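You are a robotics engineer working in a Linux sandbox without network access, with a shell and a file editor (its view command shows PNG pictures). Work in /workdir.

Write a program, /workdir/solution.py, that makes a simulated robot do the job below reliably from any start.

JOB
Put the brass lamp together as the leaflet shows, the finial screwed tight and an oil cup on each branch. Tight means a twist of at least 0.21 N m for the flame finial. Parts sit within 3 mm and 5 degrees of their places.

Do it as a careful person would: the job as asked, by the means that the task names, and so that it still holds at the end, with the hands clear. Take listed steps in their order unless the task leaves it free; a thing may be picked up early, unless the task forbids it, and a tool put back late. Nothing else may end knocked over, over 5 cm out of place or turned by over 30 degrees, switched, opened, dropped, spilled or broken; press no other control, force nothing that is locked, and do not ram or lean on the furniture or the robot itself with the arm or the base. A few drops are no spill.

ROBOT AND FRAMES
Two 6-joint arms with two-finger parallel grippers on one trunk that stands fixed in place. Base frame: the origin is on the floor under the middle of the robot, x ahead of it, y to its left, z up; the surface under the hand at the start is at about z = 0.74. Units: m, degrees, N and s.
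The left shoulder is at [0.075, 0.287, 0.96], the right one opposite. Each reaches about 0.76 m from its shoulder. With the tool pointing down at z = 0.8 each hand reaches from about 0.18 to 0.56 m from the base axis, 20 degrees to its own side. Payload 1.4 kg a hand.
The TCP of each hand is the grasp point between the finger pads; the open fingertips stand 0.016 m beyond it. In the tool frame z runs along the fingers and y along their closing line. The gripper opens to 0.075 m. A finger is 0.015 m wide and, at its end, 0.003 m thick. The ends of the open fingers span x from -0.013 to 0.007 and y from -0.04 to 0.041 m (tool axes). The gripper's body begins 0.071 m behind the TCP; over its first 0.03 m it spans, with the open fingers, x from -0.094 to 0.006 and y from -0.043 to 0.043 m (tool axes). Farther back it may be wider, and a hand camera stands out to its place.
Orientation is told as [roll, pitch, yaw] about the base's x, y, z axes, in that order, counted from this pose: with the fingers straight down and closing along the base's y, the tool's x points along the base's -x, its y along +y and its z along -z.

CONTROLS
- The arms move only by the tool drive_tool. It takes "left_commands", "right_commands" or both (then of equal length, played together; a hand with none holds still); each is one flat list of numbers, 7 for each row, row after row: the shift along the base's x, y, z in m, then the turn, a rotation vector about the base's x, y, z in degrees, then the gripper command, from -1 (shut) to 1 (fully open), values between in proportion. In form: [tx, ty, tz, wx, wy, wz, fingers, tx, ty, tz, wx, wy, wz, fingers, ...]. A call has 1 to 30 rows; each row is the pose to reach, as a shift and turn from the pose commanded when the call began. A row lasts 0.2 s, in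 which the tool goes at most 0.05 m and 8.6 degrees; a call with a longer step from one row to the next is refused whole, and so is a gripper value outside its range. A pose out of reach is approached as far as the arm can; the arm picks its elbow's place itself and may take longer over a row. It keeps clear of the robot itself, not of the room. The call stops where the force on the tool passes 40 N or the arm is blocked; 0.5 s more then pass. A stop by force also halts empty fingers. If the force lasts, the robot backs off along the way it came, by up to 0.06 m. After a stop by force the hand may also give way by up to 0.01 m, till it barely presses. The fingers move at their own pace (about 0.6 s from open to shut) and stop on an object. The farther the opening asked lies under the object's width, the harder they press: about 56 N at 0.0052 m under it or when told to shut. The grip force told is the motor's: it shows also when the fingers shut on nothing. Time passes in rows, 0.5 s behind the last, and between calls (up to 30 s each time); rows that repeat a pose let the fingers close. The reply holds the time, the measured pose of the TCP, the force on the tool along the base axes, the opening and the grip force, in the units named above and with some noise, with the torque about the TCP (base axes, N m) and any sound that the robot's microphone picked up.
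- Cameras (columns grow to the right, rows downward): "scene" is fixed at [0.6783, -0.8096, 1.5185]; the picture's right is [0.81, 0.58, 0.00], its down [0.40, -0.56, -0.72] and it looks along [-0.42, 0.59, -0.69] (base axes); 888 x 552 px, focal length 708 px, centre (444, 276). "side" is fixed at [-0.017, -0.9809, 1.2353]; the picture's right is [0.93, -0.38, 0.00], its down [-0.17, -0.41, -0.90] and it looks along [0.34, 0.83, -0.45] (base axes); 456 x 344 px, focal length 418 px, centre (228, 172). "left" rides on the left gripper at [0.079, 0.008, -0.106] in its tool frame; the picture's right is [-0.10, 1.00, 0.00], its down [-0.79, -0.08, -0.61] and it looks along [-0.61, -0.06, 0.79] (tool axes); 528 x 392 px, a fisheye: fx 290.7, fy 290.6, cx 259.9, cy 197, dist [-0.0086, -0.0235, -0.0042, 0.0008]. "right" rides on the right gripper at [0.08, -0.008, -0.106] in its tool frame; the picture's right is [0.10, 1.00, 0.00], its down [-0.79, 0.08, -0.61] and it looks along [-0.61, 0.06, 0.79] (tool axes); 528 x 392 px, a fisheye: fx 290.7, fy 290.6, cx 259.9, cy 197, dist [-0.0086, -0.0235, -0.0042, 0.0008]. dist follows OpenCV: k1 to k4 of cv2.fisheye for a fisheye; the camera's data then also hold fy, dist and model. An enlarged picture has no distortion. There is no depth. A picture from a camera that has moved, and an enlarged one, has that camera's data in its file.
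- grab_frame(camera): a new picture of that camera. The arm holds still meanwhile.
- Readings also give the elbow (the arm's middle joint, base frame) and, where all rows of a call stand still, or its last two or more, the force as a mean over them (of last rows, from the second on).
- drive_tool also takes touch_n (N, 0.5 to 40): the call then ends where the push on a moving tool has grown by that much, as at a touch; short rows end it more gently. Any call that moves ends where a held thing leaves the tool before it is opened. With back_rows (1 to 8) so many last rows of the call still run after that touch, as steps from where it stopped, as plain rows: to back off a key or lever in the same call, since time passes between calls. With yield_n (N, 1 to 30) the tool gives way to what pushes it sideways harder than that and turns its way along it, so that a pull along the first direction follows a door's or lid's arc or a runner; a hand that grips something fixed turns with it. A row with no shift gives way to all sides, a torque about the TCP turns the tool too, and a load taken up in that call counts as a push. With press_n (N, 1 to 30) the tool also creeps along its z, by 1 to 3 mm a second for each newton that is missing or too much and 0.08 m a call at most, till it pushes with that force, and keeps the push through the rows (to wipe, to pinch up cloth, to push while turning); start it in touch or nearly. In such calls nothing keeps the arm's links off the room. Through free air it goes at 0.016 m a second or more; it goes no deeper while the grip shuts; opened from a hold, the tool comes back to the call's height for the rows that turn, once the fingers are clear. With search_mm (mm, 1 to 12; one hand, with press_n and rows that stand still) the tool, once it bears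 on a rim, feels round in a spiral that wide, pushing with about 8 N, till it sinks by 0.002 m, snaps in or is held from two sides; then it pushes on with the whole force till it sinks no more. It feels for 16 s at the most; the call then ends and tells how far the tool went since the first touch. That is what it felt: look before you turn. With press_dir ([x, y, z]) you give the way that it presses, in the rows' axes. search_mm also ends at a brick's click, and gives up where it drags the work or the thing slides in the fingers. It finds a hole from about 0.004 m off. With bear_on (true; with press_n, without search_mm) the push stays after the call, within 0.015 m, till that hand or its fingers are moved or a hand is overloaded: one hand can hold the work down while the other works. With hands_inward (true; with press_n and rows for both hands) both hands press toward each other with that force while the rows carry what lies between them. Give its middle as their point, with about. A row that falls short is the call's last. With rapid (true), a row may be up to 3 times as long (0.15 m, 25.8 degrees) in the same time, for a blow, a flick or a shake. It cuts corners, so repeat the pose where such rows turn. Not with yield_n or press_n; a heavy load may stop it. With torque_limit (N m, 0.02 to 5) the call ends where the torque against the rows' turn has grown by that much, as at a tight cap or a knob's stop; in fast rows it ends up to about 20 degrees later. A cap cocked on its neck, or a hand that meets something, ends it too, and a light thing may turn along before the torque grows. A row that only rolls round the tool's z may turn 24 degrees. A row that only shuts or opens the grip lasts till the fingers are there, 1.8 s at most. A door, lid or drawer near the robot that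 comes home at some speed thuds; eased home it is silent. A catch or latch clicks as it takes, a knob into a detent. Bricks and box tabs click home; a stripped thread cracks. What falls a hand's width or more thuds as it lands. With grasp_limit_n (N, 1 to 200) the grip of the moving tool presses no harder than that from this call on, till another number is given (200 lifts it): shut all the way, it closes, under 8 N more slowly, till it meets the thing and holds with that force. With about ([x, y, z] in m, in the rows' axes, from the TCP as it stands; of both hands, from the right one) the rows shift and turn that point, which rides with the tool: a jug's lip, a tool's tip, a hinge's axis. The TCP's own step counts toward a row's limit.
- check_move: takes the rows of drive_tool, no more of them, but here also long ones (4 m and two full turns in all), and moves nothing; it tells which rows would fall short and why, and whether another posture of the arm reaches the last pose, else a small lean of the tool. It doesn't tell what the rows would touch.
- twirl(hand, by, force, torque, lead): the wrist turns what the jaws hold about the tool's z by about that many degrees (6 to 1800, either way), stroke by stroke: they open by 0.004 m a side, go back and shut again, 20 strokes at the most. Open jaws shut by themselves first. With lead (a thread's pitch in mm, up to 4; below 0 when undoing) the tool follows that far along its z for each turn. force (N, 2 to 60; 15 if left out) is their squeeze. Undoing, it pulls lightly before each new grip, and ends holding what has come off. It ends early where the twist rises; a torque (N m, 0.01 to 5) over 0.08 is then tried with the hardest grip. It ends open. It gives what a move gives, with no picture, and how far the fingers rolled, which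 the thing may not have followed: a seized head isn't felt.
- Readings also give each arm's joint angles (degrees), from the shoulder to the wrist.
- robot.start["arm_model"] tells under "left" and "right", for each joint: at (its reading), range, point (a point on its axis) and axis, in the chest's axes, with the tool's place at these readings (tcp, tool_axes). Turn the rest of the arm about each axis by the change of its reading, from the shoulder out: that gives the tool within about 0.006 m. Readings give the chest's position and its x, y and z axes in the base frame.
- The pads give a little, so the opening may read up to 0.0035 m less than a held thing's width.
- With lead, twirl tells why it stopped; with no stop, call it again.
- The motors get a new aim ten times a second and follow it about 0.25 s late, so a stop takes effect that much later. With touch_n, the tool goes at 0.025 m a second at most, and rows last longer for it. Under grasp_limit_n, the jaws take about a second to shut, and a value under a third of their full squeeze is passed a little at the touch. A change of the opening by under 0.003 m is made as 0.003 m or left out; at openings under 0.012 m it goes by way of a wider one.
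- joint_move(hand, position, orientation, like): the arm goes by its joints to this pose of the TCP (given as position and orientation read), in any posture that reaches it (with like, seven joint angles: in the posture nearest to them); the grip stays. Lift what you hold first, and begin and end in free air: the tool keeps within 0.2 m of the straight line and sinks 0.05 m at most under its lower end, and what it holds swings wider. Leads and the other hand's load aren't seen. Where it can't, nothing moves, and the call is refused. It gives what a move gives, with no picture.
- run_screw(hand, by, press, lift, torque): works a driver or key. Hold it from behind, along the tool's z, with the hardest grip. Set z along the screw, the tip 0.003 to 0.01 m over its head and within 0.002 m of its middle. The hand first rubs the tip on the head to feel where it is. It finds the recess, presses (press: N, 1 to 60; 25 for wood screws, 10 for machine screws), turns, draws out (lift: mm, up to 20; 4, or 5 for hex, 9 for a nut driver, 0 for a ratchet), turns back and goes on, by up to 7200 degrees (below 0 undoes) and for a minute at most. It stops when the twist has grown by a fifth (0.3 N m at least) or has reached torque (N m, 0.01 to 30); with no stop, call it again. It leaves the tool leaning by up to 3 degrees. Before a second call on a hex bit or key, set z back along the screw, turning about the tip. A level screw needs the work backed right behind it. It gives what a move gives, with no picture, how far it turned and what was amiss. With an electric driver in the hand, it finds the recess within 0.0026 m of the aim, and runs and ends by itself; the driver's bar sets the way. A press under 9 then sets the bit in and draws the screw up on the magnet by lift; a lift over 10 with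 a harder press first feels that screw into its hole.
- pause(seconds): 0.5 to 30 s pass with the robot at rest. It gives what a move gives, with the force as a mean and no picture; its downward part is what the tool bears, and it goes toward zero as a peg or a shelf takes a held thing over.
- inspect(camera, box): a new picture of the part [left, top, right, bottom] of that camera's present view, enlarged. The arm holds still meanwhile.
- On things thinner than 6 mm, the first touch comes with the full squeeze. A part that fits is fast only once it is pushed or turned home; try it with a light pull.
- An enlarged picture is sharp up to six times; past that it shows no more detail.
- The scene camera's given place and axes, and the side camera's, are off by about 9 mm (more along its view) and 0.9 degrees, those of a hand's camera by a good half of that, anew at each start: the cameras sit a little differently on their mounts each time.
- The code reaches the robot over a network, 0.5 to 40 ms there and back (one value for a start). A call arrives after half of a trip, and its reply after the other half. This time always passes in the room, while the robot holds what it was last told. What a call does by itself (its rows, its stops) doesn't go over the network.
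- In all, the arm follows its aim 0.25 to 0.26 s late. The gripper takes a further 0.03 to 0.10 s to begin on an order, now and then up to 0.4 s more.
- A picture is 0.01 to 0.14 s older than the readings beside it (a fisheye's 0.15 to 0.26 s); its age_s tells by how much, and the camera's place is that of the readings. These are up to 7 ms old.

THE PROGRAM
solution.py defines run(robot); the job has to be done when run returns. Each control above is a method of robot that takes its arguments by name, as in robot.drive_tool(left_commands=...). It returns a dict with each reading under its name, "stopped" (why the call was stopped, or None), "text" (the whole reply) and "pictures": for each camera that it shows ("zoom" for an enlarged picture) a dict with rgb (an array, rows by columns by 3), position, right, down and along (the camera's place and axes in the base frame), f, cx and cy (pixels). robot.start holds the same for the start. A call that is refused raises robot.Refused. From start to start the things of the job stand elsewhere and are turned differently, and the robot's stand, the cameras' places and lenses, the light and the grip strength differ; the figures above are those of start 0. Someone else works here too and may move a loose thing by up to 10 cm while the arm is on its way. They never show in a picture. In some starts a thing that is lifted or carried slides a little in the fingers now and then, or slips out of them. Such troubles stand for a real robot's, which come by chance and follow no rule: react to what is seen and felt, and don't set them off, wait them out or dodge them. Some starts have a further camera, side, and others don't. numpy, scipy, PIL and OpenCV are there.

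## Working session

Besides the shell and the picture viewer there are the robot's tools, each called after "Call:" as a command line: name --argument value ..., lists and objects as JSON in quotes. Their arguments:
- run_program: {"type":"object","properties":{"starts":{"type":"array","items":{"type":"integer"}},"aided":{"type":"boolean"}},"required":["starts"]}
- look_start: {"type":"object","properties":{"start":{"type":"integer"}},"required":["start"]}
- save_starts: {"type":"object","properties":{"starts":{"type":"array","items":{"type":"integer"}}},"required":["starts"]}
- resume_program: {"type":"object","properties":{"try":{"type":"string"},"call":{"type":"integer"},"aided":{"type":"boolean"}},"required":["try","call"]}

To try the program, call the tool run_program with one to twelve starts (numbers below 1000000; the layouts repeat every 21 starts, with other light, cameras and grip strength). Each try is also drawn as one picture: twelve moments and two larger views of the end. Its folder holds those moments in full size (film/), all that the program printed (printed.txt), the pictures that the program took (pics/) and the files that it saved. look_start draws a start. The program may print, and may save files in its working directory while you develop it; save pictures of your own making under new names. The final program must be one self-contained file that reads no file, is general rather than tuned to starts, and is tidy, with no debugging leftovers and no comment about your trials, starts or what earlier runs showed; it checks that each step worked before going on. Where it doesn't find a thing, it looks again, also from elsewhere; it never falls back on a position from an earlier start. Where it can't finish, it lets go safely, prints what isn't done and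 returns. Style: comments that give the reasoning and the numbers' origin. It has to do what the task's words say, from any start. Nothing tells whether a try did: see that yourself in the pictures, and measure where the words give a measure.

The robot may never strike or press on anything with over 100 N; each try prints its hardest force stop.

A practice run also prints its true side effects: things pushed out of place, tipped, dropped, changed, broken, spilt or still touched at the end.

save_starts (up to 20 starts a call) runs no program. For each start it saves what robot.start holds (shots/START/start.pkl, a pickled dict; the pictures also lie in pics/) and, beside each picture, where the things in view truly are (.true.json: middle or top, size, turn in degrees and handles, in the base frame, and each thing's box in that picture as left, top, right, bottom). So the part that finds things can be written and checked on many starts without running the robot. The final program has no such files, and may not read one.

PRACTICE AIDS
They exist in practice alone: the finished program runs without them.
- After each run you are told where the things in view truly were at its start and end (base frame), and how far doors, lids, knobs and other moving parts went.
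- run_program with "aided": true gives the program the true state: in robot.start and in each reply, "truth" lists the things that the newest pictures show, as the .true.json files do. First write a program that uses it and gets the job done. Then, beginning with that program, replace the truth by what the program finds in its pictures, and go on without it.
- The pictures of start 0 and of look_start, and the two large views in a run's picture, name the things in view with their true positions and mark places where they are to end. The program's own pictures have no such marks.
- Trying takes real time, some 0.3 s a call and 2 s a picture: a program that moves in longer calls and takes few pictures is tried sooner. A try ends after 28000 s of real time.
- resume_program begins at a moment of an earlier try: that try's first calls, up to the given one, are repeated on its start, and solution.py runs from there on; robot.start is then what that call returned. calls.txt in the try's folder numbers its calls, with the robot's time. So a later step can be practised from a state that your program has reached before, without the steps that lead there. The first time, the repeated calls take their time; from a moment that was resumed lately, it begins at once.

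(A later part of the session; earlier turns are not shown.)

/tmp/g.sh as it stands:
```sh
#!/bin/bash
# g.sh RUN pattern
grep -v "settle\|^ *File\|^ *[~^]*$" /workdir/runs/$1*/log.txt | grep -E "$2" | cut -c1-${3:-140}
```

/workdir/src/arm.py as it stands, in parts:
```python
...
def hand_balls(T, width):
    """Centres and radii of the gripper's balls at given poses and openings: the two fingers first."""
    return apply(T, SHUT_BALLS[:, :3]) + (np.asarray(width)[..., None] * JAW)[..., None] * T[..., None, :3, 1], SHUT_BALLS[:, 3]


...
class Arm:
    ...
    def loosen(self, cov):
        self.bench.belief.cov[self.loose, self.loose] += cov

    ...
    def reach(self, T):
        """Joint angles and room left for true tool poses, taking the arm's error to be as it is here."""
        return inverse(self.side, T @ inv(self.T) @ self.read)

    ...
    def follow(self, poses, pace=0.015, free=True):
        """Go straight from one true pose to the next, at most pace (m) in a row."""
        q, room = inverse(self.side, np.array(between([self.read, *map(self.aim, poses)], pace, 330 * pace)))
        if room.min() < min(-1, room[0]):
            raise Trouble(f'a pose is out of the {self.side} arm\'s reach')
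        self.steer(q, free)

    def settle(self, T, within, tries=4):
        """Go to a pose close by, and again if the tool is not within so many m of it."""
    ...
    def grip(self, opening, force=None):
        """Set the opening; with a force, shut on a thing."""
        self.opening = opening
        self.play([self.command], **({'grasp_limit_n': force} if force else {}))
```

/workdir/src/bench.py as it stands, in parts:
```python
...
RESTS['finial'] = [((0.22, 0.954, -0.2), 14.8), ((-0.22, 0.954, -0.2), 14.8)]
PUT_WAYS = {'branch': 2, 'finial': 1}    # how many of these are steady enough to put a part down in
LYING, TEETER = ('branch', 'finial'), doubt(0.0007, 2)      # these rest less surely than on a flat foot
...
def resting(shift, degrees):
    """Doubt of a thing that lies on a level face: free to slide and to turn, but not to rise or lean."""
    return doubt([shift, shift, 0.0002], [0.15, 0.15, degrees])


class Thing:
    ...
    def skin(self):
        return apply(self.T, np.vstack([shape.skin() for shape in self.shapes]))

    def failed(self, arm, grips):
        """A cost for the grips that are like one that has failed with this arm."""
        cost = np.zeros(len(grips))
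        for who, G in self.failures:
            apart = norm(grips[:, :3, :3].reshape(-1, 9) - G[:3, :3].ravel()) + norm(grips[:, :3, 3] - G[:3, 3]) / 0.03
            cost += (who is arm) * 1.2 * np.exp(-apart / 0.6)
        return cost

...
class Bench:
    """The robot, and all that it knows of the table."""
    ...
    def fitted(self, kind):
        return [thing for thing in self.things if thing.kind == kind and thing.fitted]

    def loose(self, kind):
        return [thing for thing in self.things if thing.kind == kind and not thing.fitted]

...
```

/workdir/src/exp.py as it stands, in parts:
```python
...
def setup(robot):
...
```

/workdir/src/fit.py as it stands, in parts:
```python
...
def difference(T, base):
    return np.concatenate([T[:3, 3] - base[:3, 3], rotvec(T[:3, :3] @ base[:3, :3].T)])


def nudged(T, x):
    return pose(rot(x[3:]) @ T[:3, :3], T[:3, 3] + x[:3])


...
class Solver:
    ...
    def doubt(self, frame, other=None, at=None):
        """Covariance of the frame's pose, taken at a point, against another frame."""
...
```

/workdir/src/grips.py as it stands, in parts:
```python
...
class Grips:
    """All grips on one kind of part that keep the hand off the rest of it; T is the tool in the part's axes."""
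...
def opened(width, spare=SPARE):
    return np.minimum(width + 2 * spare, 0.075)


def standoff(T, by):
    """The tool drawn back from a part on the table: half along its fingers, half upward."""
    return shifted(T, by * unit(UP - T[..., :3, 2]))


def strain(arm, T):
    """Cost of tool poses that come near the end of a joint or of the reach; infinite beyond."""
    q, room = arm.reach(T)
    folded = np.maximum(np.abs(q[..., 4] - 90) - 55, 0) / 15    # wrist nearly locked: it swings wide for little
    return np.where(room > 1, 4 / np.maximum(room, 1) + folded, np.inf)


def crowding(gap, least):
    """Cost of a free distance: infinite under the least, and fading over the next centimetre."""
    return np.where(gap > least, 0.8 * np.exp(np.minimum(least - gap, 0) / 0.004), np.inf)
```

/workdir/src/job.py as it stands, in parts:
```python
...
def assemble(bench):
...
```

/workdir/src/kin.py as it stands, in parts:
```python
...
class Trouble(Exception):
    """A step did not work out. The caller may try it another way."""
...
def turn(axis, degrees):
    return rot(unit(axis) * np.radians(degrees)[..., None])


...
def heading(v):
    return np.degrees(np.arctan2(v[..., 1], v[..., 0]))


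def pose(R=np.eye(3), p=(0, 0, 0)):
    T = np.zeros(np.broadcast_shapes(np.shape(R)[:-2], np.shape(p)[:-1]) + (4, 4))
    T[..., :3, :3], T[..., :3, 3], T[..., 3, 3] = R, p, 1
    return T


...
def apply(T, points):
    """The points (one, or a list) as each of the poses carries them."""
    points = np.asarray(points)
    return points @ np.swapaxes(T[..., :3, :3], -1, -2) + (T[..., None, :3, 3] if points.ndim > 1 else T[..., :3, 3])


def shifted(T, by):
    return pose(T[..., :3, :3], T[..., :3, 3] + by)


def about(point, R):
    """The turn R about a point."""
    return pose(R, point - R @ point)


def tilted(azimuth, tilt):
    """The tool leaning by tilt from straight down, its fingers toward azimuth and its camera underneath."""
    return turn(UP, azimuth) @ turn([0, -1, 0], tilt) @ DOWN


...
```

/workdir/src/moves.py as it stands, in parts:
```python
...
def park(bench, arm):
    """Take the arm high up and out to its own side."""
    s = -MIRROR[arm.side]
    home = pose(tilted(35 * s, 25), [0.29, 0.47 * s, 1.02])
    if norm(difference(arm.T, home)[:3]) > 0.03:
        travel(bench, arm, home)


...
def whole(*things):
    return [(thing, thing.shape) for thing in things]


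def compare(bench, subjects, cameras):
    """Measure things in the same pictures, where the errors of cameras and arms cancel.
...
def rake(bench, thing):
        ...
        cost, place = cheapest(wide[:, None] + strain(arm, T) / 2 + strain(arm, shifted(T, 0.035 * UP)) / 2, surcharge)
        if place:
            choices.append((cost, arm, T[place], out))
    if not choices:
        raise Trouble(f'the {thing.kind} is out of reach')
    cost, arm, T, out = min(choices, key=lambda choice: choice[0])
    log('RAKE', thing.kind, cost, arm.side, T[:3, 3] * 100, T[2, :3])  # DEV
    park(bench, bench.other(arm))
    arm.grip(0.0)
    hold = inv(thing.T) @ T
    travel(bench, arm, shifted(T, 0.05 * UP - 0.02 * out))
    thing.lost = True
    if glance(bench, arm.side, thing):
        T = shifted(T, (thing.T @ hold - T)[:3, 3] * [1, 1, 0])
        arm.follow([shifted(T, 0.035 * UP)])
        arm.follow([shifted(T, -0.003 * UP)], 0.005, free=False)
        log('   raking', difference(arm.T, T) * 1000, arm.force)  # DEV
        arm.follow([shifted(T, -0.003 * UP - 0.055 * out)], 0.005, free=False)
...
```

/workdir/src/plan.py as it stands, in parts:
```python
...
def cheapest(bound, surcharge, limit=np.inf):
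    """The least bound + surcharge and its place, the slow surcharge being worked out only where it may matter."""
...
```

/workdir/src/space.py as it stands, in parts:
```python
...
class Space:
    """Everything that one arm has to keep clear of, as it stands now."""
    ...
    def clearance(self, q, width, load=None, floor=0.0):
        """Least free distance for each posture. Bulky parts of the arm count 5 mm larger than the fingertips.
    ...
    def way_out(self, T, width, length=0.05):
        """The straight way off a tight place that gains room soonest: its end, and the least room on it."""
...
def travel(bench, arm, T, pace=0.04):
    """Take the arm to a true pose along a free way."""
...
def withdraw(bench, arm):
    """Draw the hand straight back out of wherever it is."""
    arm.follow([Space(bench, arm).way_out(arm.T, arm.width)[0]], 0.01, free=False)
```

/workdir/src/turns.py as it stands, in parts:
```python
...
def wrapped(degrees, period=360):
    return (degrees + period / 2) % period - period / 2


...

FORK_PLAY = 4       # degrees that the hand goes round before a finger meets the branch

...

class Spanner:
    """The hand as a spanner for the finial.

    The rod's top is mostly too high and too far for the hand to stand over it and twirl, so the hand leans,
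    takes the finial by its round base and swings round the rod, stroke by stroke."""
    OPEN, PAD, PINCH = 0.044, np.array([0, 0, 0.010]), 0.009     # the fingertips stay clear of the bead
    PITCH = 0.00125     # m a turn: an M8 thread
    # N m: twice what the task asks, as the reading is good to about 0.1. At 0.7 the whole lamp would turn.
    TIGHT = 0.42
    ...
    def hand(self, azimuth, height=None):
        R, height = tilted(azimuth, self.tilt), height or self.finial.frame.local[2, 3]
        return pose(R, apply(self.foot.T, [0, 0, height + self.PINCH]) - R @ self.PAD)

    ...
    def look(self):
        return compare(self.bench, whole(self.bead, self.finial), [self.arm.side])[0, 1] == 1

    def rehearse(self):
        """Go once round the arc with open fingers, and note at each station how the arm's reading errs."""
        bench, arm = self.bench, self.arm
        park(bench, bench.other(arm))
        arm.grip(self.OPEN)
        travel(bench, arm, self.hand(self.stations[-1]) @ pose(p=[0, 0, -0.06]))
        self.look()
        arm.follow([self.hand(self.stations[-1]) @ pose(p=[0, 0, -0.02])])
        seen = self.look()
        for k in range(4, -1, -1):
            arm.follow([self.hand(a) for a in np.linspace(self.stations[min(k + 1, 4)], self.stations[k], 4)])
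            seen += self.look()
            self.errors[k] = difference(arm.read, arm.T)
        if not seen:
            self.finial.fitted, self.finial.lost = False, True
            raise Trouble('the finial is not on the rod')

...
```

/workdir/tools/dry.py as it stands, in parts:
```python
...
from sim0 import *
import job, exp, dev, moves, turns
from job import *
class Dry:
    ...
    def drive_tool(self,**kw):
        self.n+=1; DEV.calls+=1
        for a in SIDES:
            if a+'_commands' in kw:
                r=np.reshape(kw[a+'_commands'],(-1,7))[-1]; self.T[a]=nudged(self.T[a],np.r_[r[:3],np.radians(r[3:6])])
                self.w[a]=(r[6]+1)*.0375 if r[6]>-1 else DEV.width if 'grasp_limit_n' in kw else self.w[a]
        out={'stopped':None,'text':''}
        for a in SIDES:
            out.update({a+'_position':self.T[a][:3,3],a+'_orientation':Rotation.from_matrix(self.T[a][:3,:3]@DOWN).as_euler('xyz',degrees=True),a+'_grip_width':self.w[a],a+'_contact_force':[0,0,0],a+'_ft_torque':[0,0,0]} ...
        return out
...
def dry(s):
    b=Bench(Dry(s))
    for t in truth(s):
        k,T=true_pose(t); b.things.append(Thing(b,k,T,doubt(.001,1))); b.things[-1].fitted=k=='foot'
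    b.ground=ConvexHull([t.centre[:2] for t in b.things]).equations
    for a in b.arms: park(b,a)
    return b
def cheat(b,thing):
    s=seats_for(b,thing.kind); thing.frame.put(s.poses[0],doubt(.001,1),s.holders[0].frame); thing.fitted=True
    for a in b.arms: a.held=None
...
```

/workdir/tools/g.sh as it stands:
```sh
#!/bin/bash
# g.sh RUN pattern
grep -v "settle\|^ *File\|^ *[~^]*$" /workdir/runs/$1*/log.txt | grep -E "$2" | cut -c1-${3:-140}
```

```bash
cd /workdir/tools; cat > t9.py <<'E'
from dry import *
b=dry(12)
for k in ('dish','stout','ring','slim','branch'): cheat(b,b.loose(k)[0])
ring=b.fitted('ring')[0]; br=b.fitted('branch')[0]; grips=Grips.of('branch')
outer = np.flatnonzero((np.abs(grips.T[:, 1, 1]) > 0.99) & (grips.cost < 1.15)& (grips.T[:, 0, 3] + (grips.T[:, 0, :3] * grips.pad).sum(1) > 0.04))
print(len(outer))
for arm in b.arms:
    sp=Space(b,arm,[br],other=False)
    print(arm.side)
    for a in range(-180,180,15):
        T=about(ring.T[:3,3],turn(UP,a-heading(br.T[:3,0])))@br.T@grips.T[outer]
        c=strain(arm,T); ok=c<1
        g=np.full(len(c),-1.); g[ok]=sp.clearance(arm.reach(T[ok])[0],opened(grips.width[outer][ok],.005))
        print(a,ok.sum(),(g>.005).sum(),sorted(set(np.round(np.degrees(np.arctan2(grips.T[outer][g>.005][:,0,2],-grips.T[outer][g>.005][:,2,2]))).astype(int).tolist())))
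E
python3 t9.py; cat ../v/d2.txt | tail -3
```

```text
266
left
-180 23 14 [-80, -70, -60, -50, -40, -30, -20]
-165 35 24 [-70, -60, -50, -40, -30, -20, -10]
-150 42 27 [-60, -50, -40, -30, -20, -10, 0, 10, 20]
-135 40 14 [-30, -20, -10, 0, 10, 20]
-120 54 3 [10, 20]
-105 52 1 [20]
-90 26 0 []
-75 27 0 []
-60 27 0 []
-45 27 0 []
-30 27 0 []
-15 27 0 []
0 27 0 []
15 27 0 []
30 46 1 [20]
45 51 2 [10, 20]
60 39 9 [-20, -10, 0, 10, 20]
75 42 27 [-60, -50, -40, -30, -20, -10, 0, 10, 20]
90 36 24 [-60, -50, -40, -30, -20, -10, 0]
105 23 14 [-80, -70, -60, -50, -40, -30, -20]
120 23 14 [-80, -70, -60, -50, -40, -30, -20]
135 23 14 [-80, -70, -60, -50, -40, -30, -20]
150 23 14 [-80, -70, -60, -50, -40, -30, -20]
165 23 12 [-70, -60, -50, -40, -30, -20]
right
-180 23 14 [-80, -70, -60, -50, -40, -30, -20]
-165 23 12 [-70, -60, -50, -40, -30, -20]
-150 23 14 [-80, -70, -60, -50, -40, -30, -20]
-135 23 14 [-80, -70, -60, -50, -40, -30, -20]
-120 23 14 [-80, -70, -60, -50, -40, -30, -20]
-105 23 14 [-80, -70, -60, -50, -40, -30, -20]
-90 33 24 [-70, -60, -50, -40, -30, -20, -10]
-75 35 26 [-60, -50, -40, -30, -20, -10, 0, 10]
-60 19 5 [-10, 0, 10]
-45 46 0 []
-30 48 0 []
-15 27 0 []
0 27 0 []
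15 27 0 []
30 27 0 []
45 27 0 []
60 27 0 []
75 27 0 []
90 27 0 []
105 44 0 []
120 46 0 []
135 16 1 [10]
150 35 26 [-60, -50, -40, -30, -20, -10, 0, 10]
165 33 24 [-60, -50, -40, -30, -20, -10, 0]
14 71s 346 ok di0.8 st0.3 ri0.9 sl0.3 br2.0 br2.5 br2.5 br4.4@140 R(br 1.7) br2.5@80 fork br1.7 bo0.4 be1.1 fi1.4 cu0.2 cu0.2 cu0.3 cu2.6 R(cu 0.5) cu0.6
15 87s 385 ok R(br 0.0) rake R(br 0.0) rake di0.9 st0.4 ri0.9 sl0.4 br1.9 br2.6@40 fork br1.9 br3.5@-40 R(br 1.6) br2.6@-60 fork br1.9 brinf R(br 1.6) br2.9@-120 fork br1.9 bo0.3 be1.1 fi1.0 cu0.2 cu0.2 cu0.2 cu2.9 R(cu 0.6) cu0.6
16 43s 330 ok di0.8 st0.3 ri0.9 sl0.4 br2.0 br2.1 br2.6@-40 fork br2.0 brinf R(br 1.6) br2.5@80 fork br1.7 bo0.3 be1.2 fi1.0 cu0.2 cu0.2 cu0.3 cu0.6
```

```bash
cd /workdir/src; python3 - <<'E'
s=open('turns.py').read()
a=s.index("FORK_PLAY = 4"); b=s.index("class Spanner:")
s=s[:a]+'''LEAD = 4.5      # degrees that the hand goes round before it meets the branch: 5 mm at that radius


def nudges(sign):
    """Tool poses, in a branch's axes, with the tips of the shut fingers 5 mm beside its lowest bend."""
    R = np.array([tilted(azimuth, tilt) @ turn(UP, roll) for azimuth in range(0, 360, 20)
                  for tilt in (8, 22, 35, 46, 55) for roll in (-80, -40, 0, 40, 80)])
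    T, tree = pose(R, [0.047, -0.035 * sign, 0.0] - R @ [0, 0, 0.016]), cKDTree(SHAPE['branch'].skin())
    for _ in range(4):
        centres, radii = hand_balls(T, 0.0)
        T = shifted(T, np.outer((tree.query(centres, distance_upper_bound=0.04)[0] - radii).min(1) - 0.005, [0, sign, 0]))
    return T[np.abs(apply(T, [0, 0, 0.012])[:, 1] + 0.015 * sign) < 0.011]


def best_stroke(bench, ring, left):
    """The best way to push a branch round by that many degrees, or by some of them: arm, branch, pose, degrees."""
    branches, G = bench.fitted('branch'), nudges(np.sign(left))
    steps = np.linspace(0, left + LEAD * np.sign(left), int(abs(left) / 8) + 3)
    orbit = np.array([about(ring.T[:3, 3], R) for R in turn(UP, steps)])
    T = orbit @ (np.array([branch.T for branch in branches])[:, None] @ G)[:, :, None]
    best = np.inf, None
    for arm in bench.arms:
        first = strain(arm, standoff(T[:, :, 0], 0.04)) / 2 + [branch.failed(arm, G) for branch in branches]
        worst = np.maximum.accumulate(strain(arm, T), -1) * 1.5
        # The branches go round with the hand, so they matter only at the start.
        usable, later = np.isfinite(first + worst[..., 1]), Space(bench, arm, branches, other=False)
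        q = arm.reach(np.array([T[usable, 0], standoff(T[usable, 0], 0.015)]))[0]
        first[usable] += crowding(Space(bench, arm, other=False).clearance(q, 0.0).min(0), 0.003)
        bound = np.where(np.abs(steps) < 2 * LEAD, np.inf, first[..., None] + worst + np.abs(steps - steps[-1]) / 20)

        def surcharge(i, j, k):
            way = T[i[:, None], j[:, None], (k[:, None] * np.linspace(0, 1, 5)).astype(int)]
            return crowding(later.clearance(arm.reach(way)[0], 0.0).min(1), 0.005)

        cost, place = cheapest(bound, surcharge, best[0])
        if place:
            best = cost, (arm, branches[place[0]], G[place[1]], steps[place[2]])
    if not best[1]:
        raise Trouble('no branch can be reached to turn the ring')
    return best[1]


def turn_ring(bench, degrees):
    """Turn the ring, which is loose on the rod till the finial is tight, by pushing a branch round."""
    ring = bench.fitted('ring')[0]
    goal = heading(ring.T[:3, 0]) + degrees
    for _ in range(5):
        left = wrapped(goal - heading(ring.T[:3, 0]))
        if abs(left) < 8:
            return
        arm, branch, G, by = best_stroke(bench, ring, left)
        log('FORK', left, by, arm.side, G[:3, 2], heading(branch.T[:3, 0]))  # DEV
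        branch.failures.append((arm, G))
        park(bench, bench.other(arm))
        arm.grip(0.0, 12)
        DEV.width = 0  # DEV
        travel(bench, arm, standoff(branch.T @ G, 0.04))
        compare(bench, whole(ring, branch), [arm.side])
        arm.settle(branch.T @ G, 0.002, 2)
        steps = np.r_[np.linspace(0, by, int(abs(by) / 6) + 2)[1:], by - LEAD * np.sign(by)]
        arm.follow([about(ring.T[:3, 3], R) @ branch.T @ G for R in turn(UP, steps)], 0.006)
        branch.failures.pop()
        ring.frame.local = ring.frame.local @ pose(turn(UP, steps[-1]))
        ring.frame.loosen(resting(0.0003, 4))
        for other in bench.fitted('branch'):
            other.frame.loosen(doubt(0.0003, 1.5))
        withdraw(bench, arm)
        if compare(bench, whole(ring, *bench.fitted('branch')), [arm.side, *bench.fixed]).max() < 1:
            raise Trouble('the ring is not to be seen after turning')
        log('   ring', wrapped(goal - heading(ring.T[:3, 0])))  # DEV


'''+s[b:]
s=s.replace('''        arm.grip(0.0, 12)
        DEV.width = 0  # DEV
''','''        arm.grip(0.0)
''')
s=s.replace('''        travel(bench, arm, self.hand(self.stations[-1]) @ pose(p=[0, 0, -0.06]))
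        self.look()
        arm.follow([self.hand(self.stations[-1]) @ pose(p=[0, 0, -0.02])])
''','''        inner = self.hand(self.stations[-1])
        outer = Space(bench, arm).way_out(inner, self.OPEN)[0]
        travel(bench, arm, outer)
        self.look()
        arm.follow([nudged(inner, 0.35 * difference(outer, inner))])
''')
open('turns.py','w').write(s)
s=open('bench.py').read()
s=s.replace("PUT_WAYS = {'branch': 2, 'finial': 1}","PUT_WAYS = {'branch': 3, 'finial': 1}")
open('bench.py','w').write(s)
s=open('../tools/dry.py').read()
s=s.replace("DEV.width if 'grasp_limit_n' in kw else self.w[a]","DEV.width if 'grasp_limit_n' in kw else self.w[a]*(r[6]>-1 or DEV.b.arms[a=='right'].held is not None)").replace("    b=Bench(Dry(s))\n","    b=DEV.b=Bench(Dry(s))\n").replace('import job,','import warnings; warnings.simplefilter("ignore")\nimport job,')
open('../tools/dry.py','w').write(s)
E
cd ../tools; cat > dryall.sh <<'E'
#!/bin/bash
cd /workdir/tools; export OMP_NUM_THREADS=1 OPENBLAS_NUM_THREADS=1
echo ${@:-$(seq 0 20)} | xargs -n1 -P2 python3 dry.py > ../v/dall.txt 2>&1; sort -n ../v/dall.txt
E
chmod +x dryall.sh; ./dryall.sh 1 5 12 17 4 7 18 20
```

```text
1 57s 357 ok R(cu 0.0) R(fi 0.0) rake di0.9 st0.3 ri0.9 sl0.4 br1.5 br1.8 br2.5@60 fork br1.7 br2.8@-80 fork br1.9 bo0.3 be1.2 fi4.2 R(fi 1.0) cu0.2 cu0.2 cu0.3 cu3.5 R(cu 0.5) cu0.5
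4 41s 348 ok R(br 0.0) rake di0.8 st0.3 ri0.9 sl0.4 br0.8 br1.9 br2.6@40 fork br1.9 br3.4@-160 fork fork br2.2 bo0.3 be1.2 fiinf R(fi 1.0) fi1.0 cu0.2 cu0.2 cu0.3 cu1.0
5 62s 315 ok di0.9 st0.4 ri0.9 sl0.3 br1.4 br1.8 br2.2 brinf R(br 1.1) br1.1 bo0.4 be1.1 fi1.5 cu0.1 cu0.2 cu0.6 cu0.9
7 107s 358 ok R(br 0.0) rake di0.8 st0.3 ri0.9 sl0.4 br1.8 br2.8@-100 fork br1.9 br3.6@80 R(br 1.1) br1.8 br4.9@-60 R(br 1.1) br2.6@60 fork br1.9 bo0.3 be1.1 fi1.2 cu0.2 cu0.2 cu0.4 cu1.2
12 95s 335 ok di0.9 st0.4 ri0.8 sl0.3 br1.3 br2.7@-80 fork br1.8 br3.4@40 R(br 1.0) br2.3 brinf R(br 1.0) br2.7@-100 fork br1.8 bo0.3 be1.2 fi1.6 cu0.2 cu0.2 cu0.2 cu0.8
17 45s 356 ok R(br 0.0) rake R(br 0.0) rake R(br 0.0) di0.9 st0.4 ri0.9 sl0.3 br1.6 br1.8 br2.1 br2.8@-120 fork br1.8 fork bo0.4 be1.2 fi2.1 cu0.1 cu0.2 cu1.2 cu2.8 R(cu 0.3) cu0.3
18 136s 407 ok R(br 0.0) rake R(br 0.0) rake R(br 0.0) rake di0.8 st0.3 ri0.9 sl0.3 br1.8 brinf R(br 1.1) br1.1 brinf R(br 1.1) br2.7@-60 fork br2.0 brinf R(br 1.1) br3.5@180 fork fork br2.2 fork bo0.3 be1.1 fi1.7 cu0.2 cu0.2 cu0.4 cu2.7 R(cu 0.5) cu0.5
20 64s 338 ok R(cu 0.0) R(br 0.0) rake di0.8 st0.3 ri0.9 sl0.4 br1.4 br2.0 br2.3 br5.8@-160 R(br 1.1) br2.6@80 fork br1.7 bo0.3 be1.1 fi1.1 cu0.2 cu0.2 cu0.2 cu1.1
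```

```bash
cd /workdir; cat > solution.py <<'E'
import os; os.environ['OMP_NUM_THREADS']=os.environ['OPENBLAS_NUM_THREADS']='1'
import sys; sys.path.insert(0,'/workdir/src')
from exp import *
@guarded
def run(robot):
    b=setup(robot)
    try: assemble(b)
    finally: log('END',time.process_time(),time.time()-DEV.t0)
E
```

```text
(no output)
```

Call:
run_program --starts '[1,4,2]' --aided true

```text
start 1: the program ran to its end; ended at 773 s after 484 calls; force stops 0; side effects: none; picture: runs/024_start1/film.png
truly, at the start (base frame, m): lamp foot middle [0.501, 0.038, 0.849], turned 75.0 degrees; drip dish middle [0.513, 0.278, 0.75], turned -7.0 degrees; stout lamp stem middle [0.365, 0.032, 0.76], turned 136.0 degrees; branch ring middle [0.361, 0.117, 0.749], turned 176.0 degrees; slim lamp stem middle [0.383, 0.296, 0.765], turned 48.0 degrees; star oil bowl middle [0.59, 0.423, 0.753], turned 38.0 degrees; lamp bead middle [0.444, 0.377, 0.747], turned -165.0 degrees; lamp branch middle [0.393, 0.206, 0.748], turned -4.0 degrees; small oil cup middle [0.708, 0.046, 0.754], turned 167.0 degrees; lamp branch middle [0.419, -0.264, 0.748], turned -1.0 degrees; small oil cup middle [0.648, -0.328, 0.754], turned -159.0 degrees; lamp branch middle [0.513, -0.171, 0.767], turned 10.0 degrees; small oil cup middle [0.382, -0.393, 0.754], turned 1.0 degrees; lamp branch middle [0.432, -0.183, 0.748], turned -159.0 degrees; small oil cup middle [0.376, -0.113, 0.754], turned -179.0 degrees; flame finial middle [0.7, -0.185, 0.749], turned -1.0 degrees
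truly, at the end (base frame, m): lamp foot middle [0.501, 0.038, 0.849], turned 75.0 degrees; drip dish middle [0.501, 0.038, 0.79], turned -51.0 degrees; stout lamp stem middle [0.501, 0.038, 0.82], turned 138.0 degrees; branch ring middle [0.5, 0.037, 0.849], turned -80.0 degrees; slim lamp stem middle [0.501, 0.037, 0.883], turned 86.0 degrees; star oil bowl middle [0.501, 0.038, 0.921], turned -9.0 degrees; lamp bead middle [0.501, 0.037, 0.941], turned 89.0 degrees; lamp branch middle [0.492, 0.088, 0.864], turned 100.0 degrees; small oil cup middle [0.461, -0.108, 0.754], turned 155.0 degrees; lamp branch middle [0.45, 0.028, 0.864], turned -170.0 degrees; small oil cup middle [0.648, -0.328, 0.754], turned -159.0 degrees; lamp branch middle [0.551, 0.046, 0.864], turned 10.0 degrees; small oil cup middle [0.382, -0.393, 0.754], turned 1.0 degrees; lamp branch middle [0.509, -0.013, 0.864], turned -80.0 degrees; small oil cup middle [0.376, -0.113, 0.754], turned -179.0 degrees; flame finial middle [0.501, 0.038, 0.985], turned 180.0 degrees
crash

start 4: the program ran to its end; ended at 2061 s after 1118 calls; force stops 0; side effects: none; picture: runs/024_start4/film.png
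truly, at the start (base frame, m): lamp foot middle [0.485, 0.042, 0.849], turned -89.0 degrees; drip dish middle [0.575, 0.21, 0.75], turned -90.0 degrees; stout lamp stem middle [0.47, 0.204, 0.76], turned -175.0 degrees; branch ring middle [0.66, 0.374, 0.749], turned 115.0 degrees; slim lamp stem middle [0.411, 0.316, 0.765], turned -130.0 degrees; star oil bowl middle [0.492, 0.448, 0.753], turned 81.0 degrees; lamp bead middle [0.414, 0.267, 0.747], turned 5.0 degrees; lamp branch middle [0.417, -0.278, 0.748], turned 111.0 degrees; small oil cup middle [0.404, 0.164, 0.754], turned 85.0 degrees; lamp branch middle [0.63, -0.128, 0.767], turned -126.0 degrees; small oil cup middle [0.45, -0.137, 0.754], turned -101.0 degrees; lamp branch middle [0.39, -0.108, 0.748], turned -125.0 degrees; small oil cup middle [0.542, -0.36, 0.754], turned 14.0 degrees; lamp branch middle [0.724, -0.007, 0.748], turned -59.0 degrees; small oil cup middle [0.455, -0.425, 0.754], turned -8.0 degrees; flame finial middle [0.692, 0.201, 0.749], turned 95.0 degrees
truly, at the end (base frame, m): lamp foot middle [0.485, 0.042, 0.849], turned -89.0 degrees; drip dish middle [0.486, 0.043, 0.79], turned -41.0 degrees; stout lamp stem middle [0.486, 0.043, 0.82], turned 133.0 degrees; branch ring middle [0.486, 0.043, 0.849], turned -63.0 degrees; slim lamp stem middle [0.486, 0.043, 0.883], turned 158.0 degrees; star oil bowl middle [0.485, 0.042, 0.921], turned 7.0 degrees; lamp bead middle [0.485, 0.042, 0.941], turned -86.0 degrees; lamp branch middle [0.509, -0.003, 0.864], turned -63.0 degrees; small oil cup middle [0.45, 0.115, 0.89], turned 79.0 degrees; lamp branch middle [0.463, 0.089, 0.864], turned 117.0 degrees; small oil cup middle [0.44, -0.303, 0.756], turned 89.0 degrees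; lamp branch middle [0.532, 0.065, 0.864], turned 27.0 degrees; small oil cup middle [0.414, 0.006, 0.89], turned 33.0 degrees; lamp branch middle [0.44, 0.019, 0.864], turned -153.0 degrees; small oil cup middle [0.522, -0.03, 0.89], turned 44.0 degrees; flame finial middle [0.485, 0.042, 0.978], turned 30.0 degrees
crash

start 2: the program ran to its end; ended at 905 s after 486 calls; force stops 0; side effects: none; picture: runs/024_start2/film.png
truly, at the start (base frame, m): lamp foot middle [0.45, 0.09, 0.849], turned -90.0 degrees; drip dish middle [0.529, 0.25, 0.75], turned 16.0 degrees; stout lamp stem middle [0.422, 0.359, 0.76], turned -62.0 degrees; branch ring middle [0.405, 0.276, 0.749], turned -38.0 degrees; slim lamp stem middle [0.325, 0.237, 0.765], turned -41.0 degrees; star oil bowl middle [0.548, 0.407, 0.753], turned -98.0 degrees; lamp bead middle [0.332, 0.382, 0.747], turned -39.0 degrees; lamp branch middle [0.337, -0.277, 0.748], turned 28.0 degrees; small oil cup middle [0.62, -0.257, 0.754], turned 172.0 degrees; lamp branch middle [0.439, -0.253, 0.748], turned -2.0 degrees; small oil cup middle [0.583, 0.056, 0.754], turned -63.0 degrees; lamp branch middle [0.343, 0.073, 0.748], turned -93.0 degrees; small oil cup middle [0.336, -0.183, 0.754], turned -86.0 degrees; lamp branch middle [0.389, -0.095, 0.748], turned 131.0 degrees; small oil cup middle [0.727, -0.041, 0.754], turned -44.0 degrees; flame finial middle [0.64, 0.14, 0.749], turned 178.0 degrees
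truly, at the end (base frame, m): lamp foot middle [0.45, 0.09, 0.849], turned -90.0 degrees; drip dish middle [0.45, 0.09, 0.79], turned -11.0 degrees; stout lamp stem middle [0.451, 0.09, 0.82], turned -56.0 degrees; branch ring middle [0.449, 0.09, 0.849], turned 124.0 degrees; slim lamp stem middle [0.45, 0.09, 0.883], turned 15.0 degrees; star oil bowl middle [0.548, 0.407, 0.753], turned -98.0 degrees; lamp bead middle [0.332, 0.382, 0.747], turned -39.0 degrees; lamp branch middle [0.407, 0.061, 0.864], turned -146.0 degrees; small oil cup middle [0.62, -0.257, 0.754], turned 172.0 degrees; lamp branch middle [0.487, -0.216, 0.765], turned 61.0 degrees; small oil cup middle [0.583, 0.056, 0.754], turned -63.0 degrees; lamp branch middle [0.478, 0.047, 0.864], turned -56.0 degrees; small oil cup middle [0.336, -0.183, 0.754], turned -86.0 degrees; lamp branch middle [0.449, -0.142, 0.76], turned 177.0 degrees; small oil cup middle [0.727, -0.041, 0.754], turned -44.0 degrees; flame finial middle [0.64, 0.14, 0.749], turned 178.0 degrees
crash
```

```bash
cd /workdir; tools/g.sh 024_start1 "PLAN|RELAY|RAKE|rak|FORK|ring|TROUBLE|seated|CRASH|Error|END|spanner|SOUND|astray|put down|closed" 150 | grep -v "fit#" | tail -62; tail -12 runs/024_start1/log.txt
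```

```text
  18 fetch ring 0.84
  18 RELAY finial inf 0.0 inf None
  18 RAKE finial 0.41 right [ 71.7 -18.   75.5] [-0.   0.7 -0.7]
  23    raking [  1.8   0.3   0.2   1.3 -10.3  -0.1] [-1.3 -0.7  0.8]
  24    raked [-48.6  -8.6   1.4   3.3 -26.   -6.5] [ 1.3  0.7 -0.4]
  26 RELAY cup inf 0.0 1.23 ('left', np.float64(0.0))
  34 closed 45.7 46.6
  36 put down cup [ 45.7 -10.9  74. ] -150.0 [0. 0. 1.]
  46 PLAN dish 0.9 ('left', np.int64(461), np.int64(16)) 0
  53 closed 22.7 24.0
 103 seated [1 0 1 1] [-0.3  0.  -0.2] 0.12
 103 PLAN stout 0.39 ('right', np.int64(3002), np.int64(4)) 0
 113 closed 34.2 38.7
 135 seated [0 0 1 1] [-0.1 -0.3 -0.4] 0.24
 135 PLAN ring 0.93 ('right', np.int64(2498), np.int64(7)) 0
 144 closed 56.9 58.0
 169 seated [0 0 1 1] [-0.2  0.3 -0.3] 0.13
 169 PLAN slim 0.44 ('left', np.int64(2020), np.int64(15)) 0
 177 closed 23.0 26.4
 202 seated [1 0 1 1] [-0.4 -0.5 -0.3] 0.3
 202 PLAN branch 1.62 ('right', np.int64(847), np.int64(1)) 0
 212 closed 18.7 20.0
 238 seated [1 1 1 1] [-0.1  0.4 -0. ] 3.38
 238 PLAN branch 1.73 ('right', np.int64(797), np.int64(2)) 0
 248 closed 0.0 11.0
 251 TROUBLE the fingers missed the branch
 258 PLAN branch 1.79 ('right', np.int64(820), np.int64(0)) 0
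 267 closed 18.7 20.0
 288 seated [1 0 1 1] [ 0.3 -0.2 -0.1] 3.58
 288 PLAN branch 2.37 ('left', np.int64(797), np.int64(0)) 20
 288 FORK 20.0 24.5 left [ 0.4  0.6 -0.7] -104.0
 298    ring 2.05
 298 PLAN branch 1.81 ('right', np.int64(820), np.int64(1)) 0
 306 closed 18.7 20.0
 330 seated [1 1 1 1] [-0.3 -0.4 -0.3] 3.06
 330 PLAN branch 2.14 ('left', np.int64(797), np.int64(0)) 0
 338 closed 17.3 11.0
 341 TROUBLE the fingers missed the branch
 345 PLAN branch 2.73 ('left', np.int64(820), np.int64(0)) 100
 345 FORK 100.0 104.5 left [ 0.1  0.7 -0.7] -176.37
 356    ring 3.89
 356 PLAN branch 2.14 ('left', np.int64(820), np.int64(0)) 0
 363 closed 18.7 20.0
 389 seated [1 0 1 0] [-0.2  0.  -0.6] 3.14
 389 PLAN bowl 0.37 ('left', np.int64(104), np.int64(22)) 0
 398 closed 22.7 24.0
 420 seated [0 0 1 1] [-1.2  0.5 -0.1] 0.22
 420 PLAN bead 1.25 ('left', np.int64(2857), np.int64(2)) 0
 429 closed 28.8 30.0
 452 seated [ 1  1 -1  1] [-1.3 -0.   0.2] 0.1
 452 PLAN finial 2.11 ('right', np.int64(432), np.int64(22)) 0
 462 closed 24.8 26.0
 482 seated [1 1 1 1] [-0.3  0.1  8.2] 0.28
 482 spanner right 60 [ 97.6  66.3  35.1   3.8 -27.4]
 484 END 52.29 902.76
 484 CRASH Traceback (most recent call last):
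    Spanner(bench).run()
    ~~~~~~~~~~~~~~~~~~^^
  File "/workdir/src/turns.py", line 168, in run
    self.rehearse()
    ~~~~~~~~~~~~~^^
  File "/workdir/src/turns.py", line 136, in rehearse
    travel(bench, arm, outer)
    ~~~~~~^^^^^^^^^^^^^^^^^^^
  File "/workdir/src/space.py", line 104, in travel
    raise Trouble(f'a pose is out of the {arm.side} arm\'s reach')
kin.Trouble: a pose is out of the right arm's reach
```

```bash
cd /workdir; tools/g.sh 024_start4 "PLAN|RELAY|RAKE|rak|FORK| ring |TROUBLE|seated|CRASH|Error|END|spanner|SOUND|astray|put down|closed" 130 | grep -v "fit#\|fetch" | sed -n '1,8p;20,100p' | cut -c1-110; tail -3 runs/024_start4/log.txt
```

```text
  18 RELAY branch inf 0.0 inf None
  18 RAKE branch 0.63 right [73.3 -1.  75.3] [-0.  -0.8 -0.5]
  24    raking [  3.4  -0.1   5.2   5.2 -16.4   2. ] [-0.6 -0.2  1.5]
  25    raked [-44.1 -19.8  10.3  18.9 -45.3   7.7] [2.8 1.1 0.3]
  27 PLAN dish 0.9 ('left', np.int64(971), np.int64(3)) 0
  39 closed 24.4 24.0
  81 seated [1 0 1 1] [-0.3  0.4 -0.1] 0.22
  81 PLAN stout 0.39 ('right', np.int64(2714), np.int64(16)) 0
 231 PLAN branch 1.78 ('right', np.int64(822), np.int64(1)) 0
 241 closed 18.9 20.0
 267 seated [1 1 1 1] [ 0.5  0.2 -0.2] 3.49
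 267 PLAN branch 2.42 ('right', np.int64(819), np.int64(0)) 40
 267 FORK 40.0 44.5 left [-0.4  0.4 -0.8] 150.33
 278    ring 5.87
 278 PLAN branch 1.75 ('right', np.int64(819), np.int64(0)) 0
 286 closed 18.9 20.0
 309 seated [1 1 1 1] [ 0.3 -0.  -0.2] 3.41
 309 PLAN branch 3.42 ('right', np.int64(840), np.int64(0)) -160
 309 FORK -160.0 -134.59 left [-0.5 -0.2 -0.8] -172.63
 323    ring -33.41
 323 FORK -33.41 -37.91 left [ 0.4 -0.6 -0.7] 54.51
 334    ring -2.2
 334 PLAN branch 2.28 ('right', np.int64(840), np.int64(0)) 0
 344 closed 18.5 20.0
 382 TROUBLE a pose is out of the right arm's reach
 386 put down branch [49.3 -7.1 74.7] -33.43 [0.1 1.  0. ]
 395 PLAN branch 2.66 ('right', np.int64(839), np.int64(0)) 0
 395 RELAY branch 2.66 1.12 5.41 ('right', np.float64(1.792434004053273))
 404 closed 0.0 11.0
 407 astray right None [  42.8  -16.5   30.6  -43.5 -154.4  -38.6] [ 4.2 -3.1  7.3] [ 29.6  57.3  72.4  36.7 1
 407 TROUBLE the right arm was stopped or fell short
 413 astray right None [-41.4  14.8 -29.2  40.  152.3  44.6] [2.1 0.2 1. ] [-37.3  -7.5 112.9  61.4  92.5  -3.
 413 TROUBLE in recovery the right arm was stopped or fell short
 414 PLAN branch 2.69 ('right', np.int64(839), np.int64(0)) 0
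 414 RELAY branch 2.69 1.12 5.97 ('right', np.float64(1.82395129758803))
 425 closed 15.2 20.0
 427 TROUBLE the branch is not in the fingers as it should be
 430 put down branch [ 46.3 -22.8  74.7] -63.43 [0.1 1.  0. ]
 441 PLAN branch 3.11 ('right', np.int64(839), np.int64(0)) 0
 441 RELAY branch 3.11 1.12 5.33 ('right', np.float64(1.8336724553262993))
 448 closed 11.1 11.8
 450 put down branch [ 43.9 -25.   74.7] -3.43 [0.1 1.  0. ]
 460 PLAN branch 2.62 ('right', np.int64(820), np.int64(0)) -40
 460 FORK -40.0 -44.5 left [-0.3 -0.5 -0.8] 115.99
 470    ring -7.63
 470 PLAN branch 1.96 ('right', np.int64(820), np.int64(0)) 0
 480 closed 18.9 20.0
 515 seated [1 0 1 1] [-0.2 -0.2 -0.2] 3.31
 515 FORK 35.0 39.5 left [-0.3  0.5 -0.8] 177.58
 526    ring 4.88
 526 PLAN bowl 0.39 ('left', np.int64(104), np.int64(10)) 0
 535 closed 22.9 24.0
 560 seated [1 0 1 1] [-0.4  0.  -0.6] 0.35
 560 PLAN bead 1.22 ('left', np.int64(2813), np.int64(0)) 0
 568 closed 28.9 30.0
 590 seated [1 1 1 1] [ 0.2  0.5 -0.2] 0.39
 590 PLAN finial inf None 0
 590 RELAY finial inf 1.03 3.07 ('left', np.float64(1.058171542686138))
 601 closed 23.3 26.0
 603 put down finial [ 44.9 -24.   75.5] 44.37 [ 0.2  1.  -0.2]
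 614 PLAN finial 1.17 ('right', np.int64(3148), np.int64(13)) 0
 619 TROUBLE the finial is not where it was
 623 PLAN finial 1.55 ('right', np.int64(344), np.int64(11)) 0
 632 closed 23.3 26.0
 658 seated [1 1 1 1] [ 0.  -0.1  7.7] 0.14
 658 spanner left 40 [ 28.7  -2.5 -33.8 -65.  -96.3]
 903 PLAN cup 0.2 ('right', np.int64(913), np.int64(88)) 0
 911 closed 45.5 46.6
 939 seated [1 1 1 1] [-0.5 -0.4 -0.3] 0.65
 939 PLAN cup 0.22 ('left', np.int64(1201), np.int64(35)) 0
 943 TROUBLE the cup is not where it was
 948 PLAN cup 0.28 ('left', np.int64(337), np.int64(26)) 0
 957 closed 45.1 46.6
 976 seated [1 1 1 1] [ 0.1 -1.  -0.4] 0.44
 976 PLAN cup 0.35 ('right', np.int64(4), np.int64(16)) 0
 980 TROUBLE the cup is not where it was
 984 PLAN cup 0.37 ('right', np.int64(292), np.int64(11)) 0
 991 closed 44.8 46.6
 995 astray left None [  29.9   22.9   75.6 -164.1 -181.7  185.9] [1.3 7.5 9. ] [ 53.9  18.  110.1 -23.7 148.8
 996 astray left None [ -27.2  -20.3  -78.7  115.6  177.7 -222. ] [ 0.2 -0.3 -0.5] [ 64.1  18.6 100.9  28.1 12
1032 seated [1 1 1 1] [-0.1  0.3  0.1] 0.14
1032 PLAN cup 2.96 ('left', np.int64(1761), np.int64(8)) 0
1032 RELAY cup 2.96 0.68 1.72 ('right', np.float64(0.7227858548755854))
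1036 TROUBLE the cup is not where it was
1040 PLAN cup 2.98 ('left', np.int64(1761), np.int64(8)) 0
1040 RELAY cup 2.98 0.59 1.62 ('right', np.float64(0.588636660523746))
1043 TROUBLE the cup is not where it was
1047 PLAN cup 2.98 ('left', np.int64(1761), np.int64(8)) 0
1047 RELAY cup 2.98 0.59 1.75 ('right', np.float64(0.6691143707244546))
    raise Trouble('too many mishaps')
kin.Trouble: too many mishaps
```

```bash
cd /workdir; tools/g.sh 024_start2 "PLAN|RELAY|RAKE|rak|FORK| ring |TROUBLE|seated|CRASH|Error|END|spanner|SOUND|astray|put down|closed" 130 | grep -v "fit#\|fetch" | sed -n '14,60p' | cut -c1-110; tail -3 runs/024_start2/log.txt
```

```text
 166 closed 34.3 38.7
 197 seated [1 0 1 1] [ 0.1  0.3 -0.6] 0.16
 197 PLAN ring 0.97 ('left', np.int64(1301), np.int64(4)) 0
 208 closed 57.1 58.0
 234 seated [0 0 1 1] [-0.2  0.2 -0.7] 0.17
 234 PLAN slim 0.37 ('right', np.int64(338), np.int64(2)) 0
 242 closed 23.1 26.4
 277 seated [0 1 1 1] [ 0.   0.1 -0.5] 0.16
 277 PLAN branch 1.84 ('right', np.int64(820), np.int64(1)) 0
 289 closed 18.8 20.0
 310 seated [1 1 1 1] [ 0.2  0.9 -0.7] 2.3
 310 PLAN branch 1.97 ('left', np.int64(820), np.int64(0)) 0
 315 TROUBLE the branch is not where it was
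 319 PLAN branch 2.16 ('right', np.int64(838), np.int64(1)) 0
 328 closed 18.8 20.0
 349 seated [1 1 1 1] [-0.2  0.2 -0.5] 3.72
 349 PLAN branch 2.84 ('right', np.int64(797), np.int64(0)) 60
 349 FORK 60.0 64.5 left [-0.6 -0.  -0.8] 120.43
 360    ring 8.01
 360 FORK 8.01 12.51 left [ 0.3  0.5 -0.8] -97.63
 370    ring 0.56
 370 PLAN branch 2.15 ('right', np.int64(797), np.int64(0)) 0
 380 closed 8.9 11.0
 384 astray right None [  4.4  -1.9 -21.1  -9.7  16.7  -0. ] [-0.4 -0.4  0.3] [ 65.3  59.4  96.9 -72.1 132.8 -
 384 TROUBLE the right arm was stopped or fell short
 387 put down branch [ 44.6 -23.7  74.7] 56.57 [0.1 1.  0. ]
 397 PLAN branch 2.13 ('right', np.int64(798), np.int64(0)) 20
 397 FORK 20.0 24.5 left [ 0.4  0.6 -0.7] -90.01
 407    ring 3.64
 407 PLAN branch 1.51 ('right', np.int64(798), np.int64(0)) 0
 411 TROUBLE the branch is not where it was
 415 PLAN branch 2.51 ('right', np.int64(801), np.int64(0)) 0
 418 TROUBLE the branch is not where it was
 422 PLAN branch 2.69 ('right', np.int64(790), np.int64(0)) 0
 422 RELAY branch 2.69 1.01 5.43 ('right', np.float64(1.793067033862201))
 425 TROUBLE the branch is not where it was
 429 PLAN branch 2.82 ('right', np.int64(819), np.int64(0)) 20
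 429 FORK 20.0 24.5 left [-0.5  0.2 -0.8] -163.88
 439    ring 3.21
 439 PLAN branch 2.22 ('right', np.int64(819), np.int64(0)) 0
 449 closed 18.8 20.0
 452 astray right None [  5.7   3.2  33.4  64.5 -42.6 -19.2] [0.8 0.4 1.6] [ 61.3  36.5 118.3 -71.  120.    1.
 452 TROUBLE the right arm was stopped or fell short
 455 put down branch [ 47.1 -15.   74.7] 176.57 [0.1 1.  0. ]
 456 astray right None [ -4.4   0.2 -25.8 -64.4  -6.5  27.7] [-0.5  0.   1. ] [ 32.8  45.8  87.1  48.9  93.4 -
 456 TROUBLE in recovery the right arm was stopped or fell short
 456 PLAN branch 1.93 ('left', np.int64(839), np.int64(0)) 0
    raise Trouble('too many mishaps')
kin.Trouble: too many mishaps
```

```bash
cd /workdir; awk '$1>=658 && $1<=903' runs/024_start4/log.txt | grep -E "stroke|twist" | cut -c1-70 | awk '{ if ($2=="twist") printf "%s ", $4; else print "|", $1,$3,$4,$5,$6 }'; ls runs/024_start4; sed -n '404,408p' runs/024_start4/calls.txt | cut -c1-300
```

```text
| 680 125.0 1 6.99 -56.21
| 686 125.0 1 6.74 -179.47
| 692 125.0 1 6.33 61.77
| 698 125.0 1 5.76 -64.88
| 704 125.0 1 5.31 169.78
| 710 125.0 1 4.97 61.59
| 716 125.0 1 4.47 -65.53
| 722 125.0 1 4.02 170.82
| 728 125.0 1 3.62 61.3
| 734 125.0 1 3.06 -64.34
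| 740 125.0 1 2.62 171.64
| 746 125.0 1 2.29 48.98
| 752 125.0 1 1.77 -71.18
| 758 125.0 1 1.39 172.18
0.01 0.01 -0.03 0.02 -0.04 -0.05 0.01 -0.05 0.01 -0.02 0.02 -0.01 -0.04 -0.03 0.03 -0.02 -0.01 -0.09 -0.06 0.02 -0.03 -0.01 0.02 0.03 0.01 | 789 125.0 1 1.0 62.61
0.02 0.04 0.01 0.03 -0.02 0.05 -0.03 -0.02 0.05 0.01 0.0 0.02 0.01 0.01 0.03 -0.01 0.01 0.01 0.01 -0.04 0.01 -0.02 -0.03 -0.05 0.03 | 820 125.0 1 1.07 -65.49
-0.02 -0.05 -0.05 -0.03 -0.05 0.0 0.0 -0.03 -0.04 0.06 -0.01 -0.01 -0.01 -0.01 | 840 70.0 1 0.95 -140.51
-0.06 -0.01 -0.03 0.01 0.03 0.04 -0.01 0.0 0.05 0.01 -0.02 -0.04 -0.02 0.01 -0.01 0.0 -0.04 0.02 0.0 -0.03 0.01 -0.02 0.06 0.03 -0.02 | 871 125.0 1 0.27 96.68
0.03 -0.04 0.0 0.02 0.01 -0.02 0.06 0.04 0.07 0.06 | 887 50.0 1 0.14 63.13
0.13 0.13 0.17 0.28 0.25 0.27 0.33 0.4 0.49 | 902 45.0 1 0.48 15.31
calls.txt
ckpt_1032.pkl
ckpt_121.pkl
ckpt_160.pkl
ckpt_194.pkl
ckpt_231.pkl
ckpt_267.pkl
ckpt_27.pkl
ckpt_309.pkl
ckpt_515.pkl
ckpt_560.pkl
ckpt_590.pkl
ckpt_658.pkl
ckpt_81.pkl
ckpt_903.pkl
ckpt_939.pkl
ckpt_976.pkl
film
film.png
fits
log.txt
pics
printed.txt
solution.py
404 666.6 s drive_tool
405 667.8 s drive_tool
406 669.2 s drive_tool
407 671.2 s drive_tool
408 672.4 s drive_tool
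```

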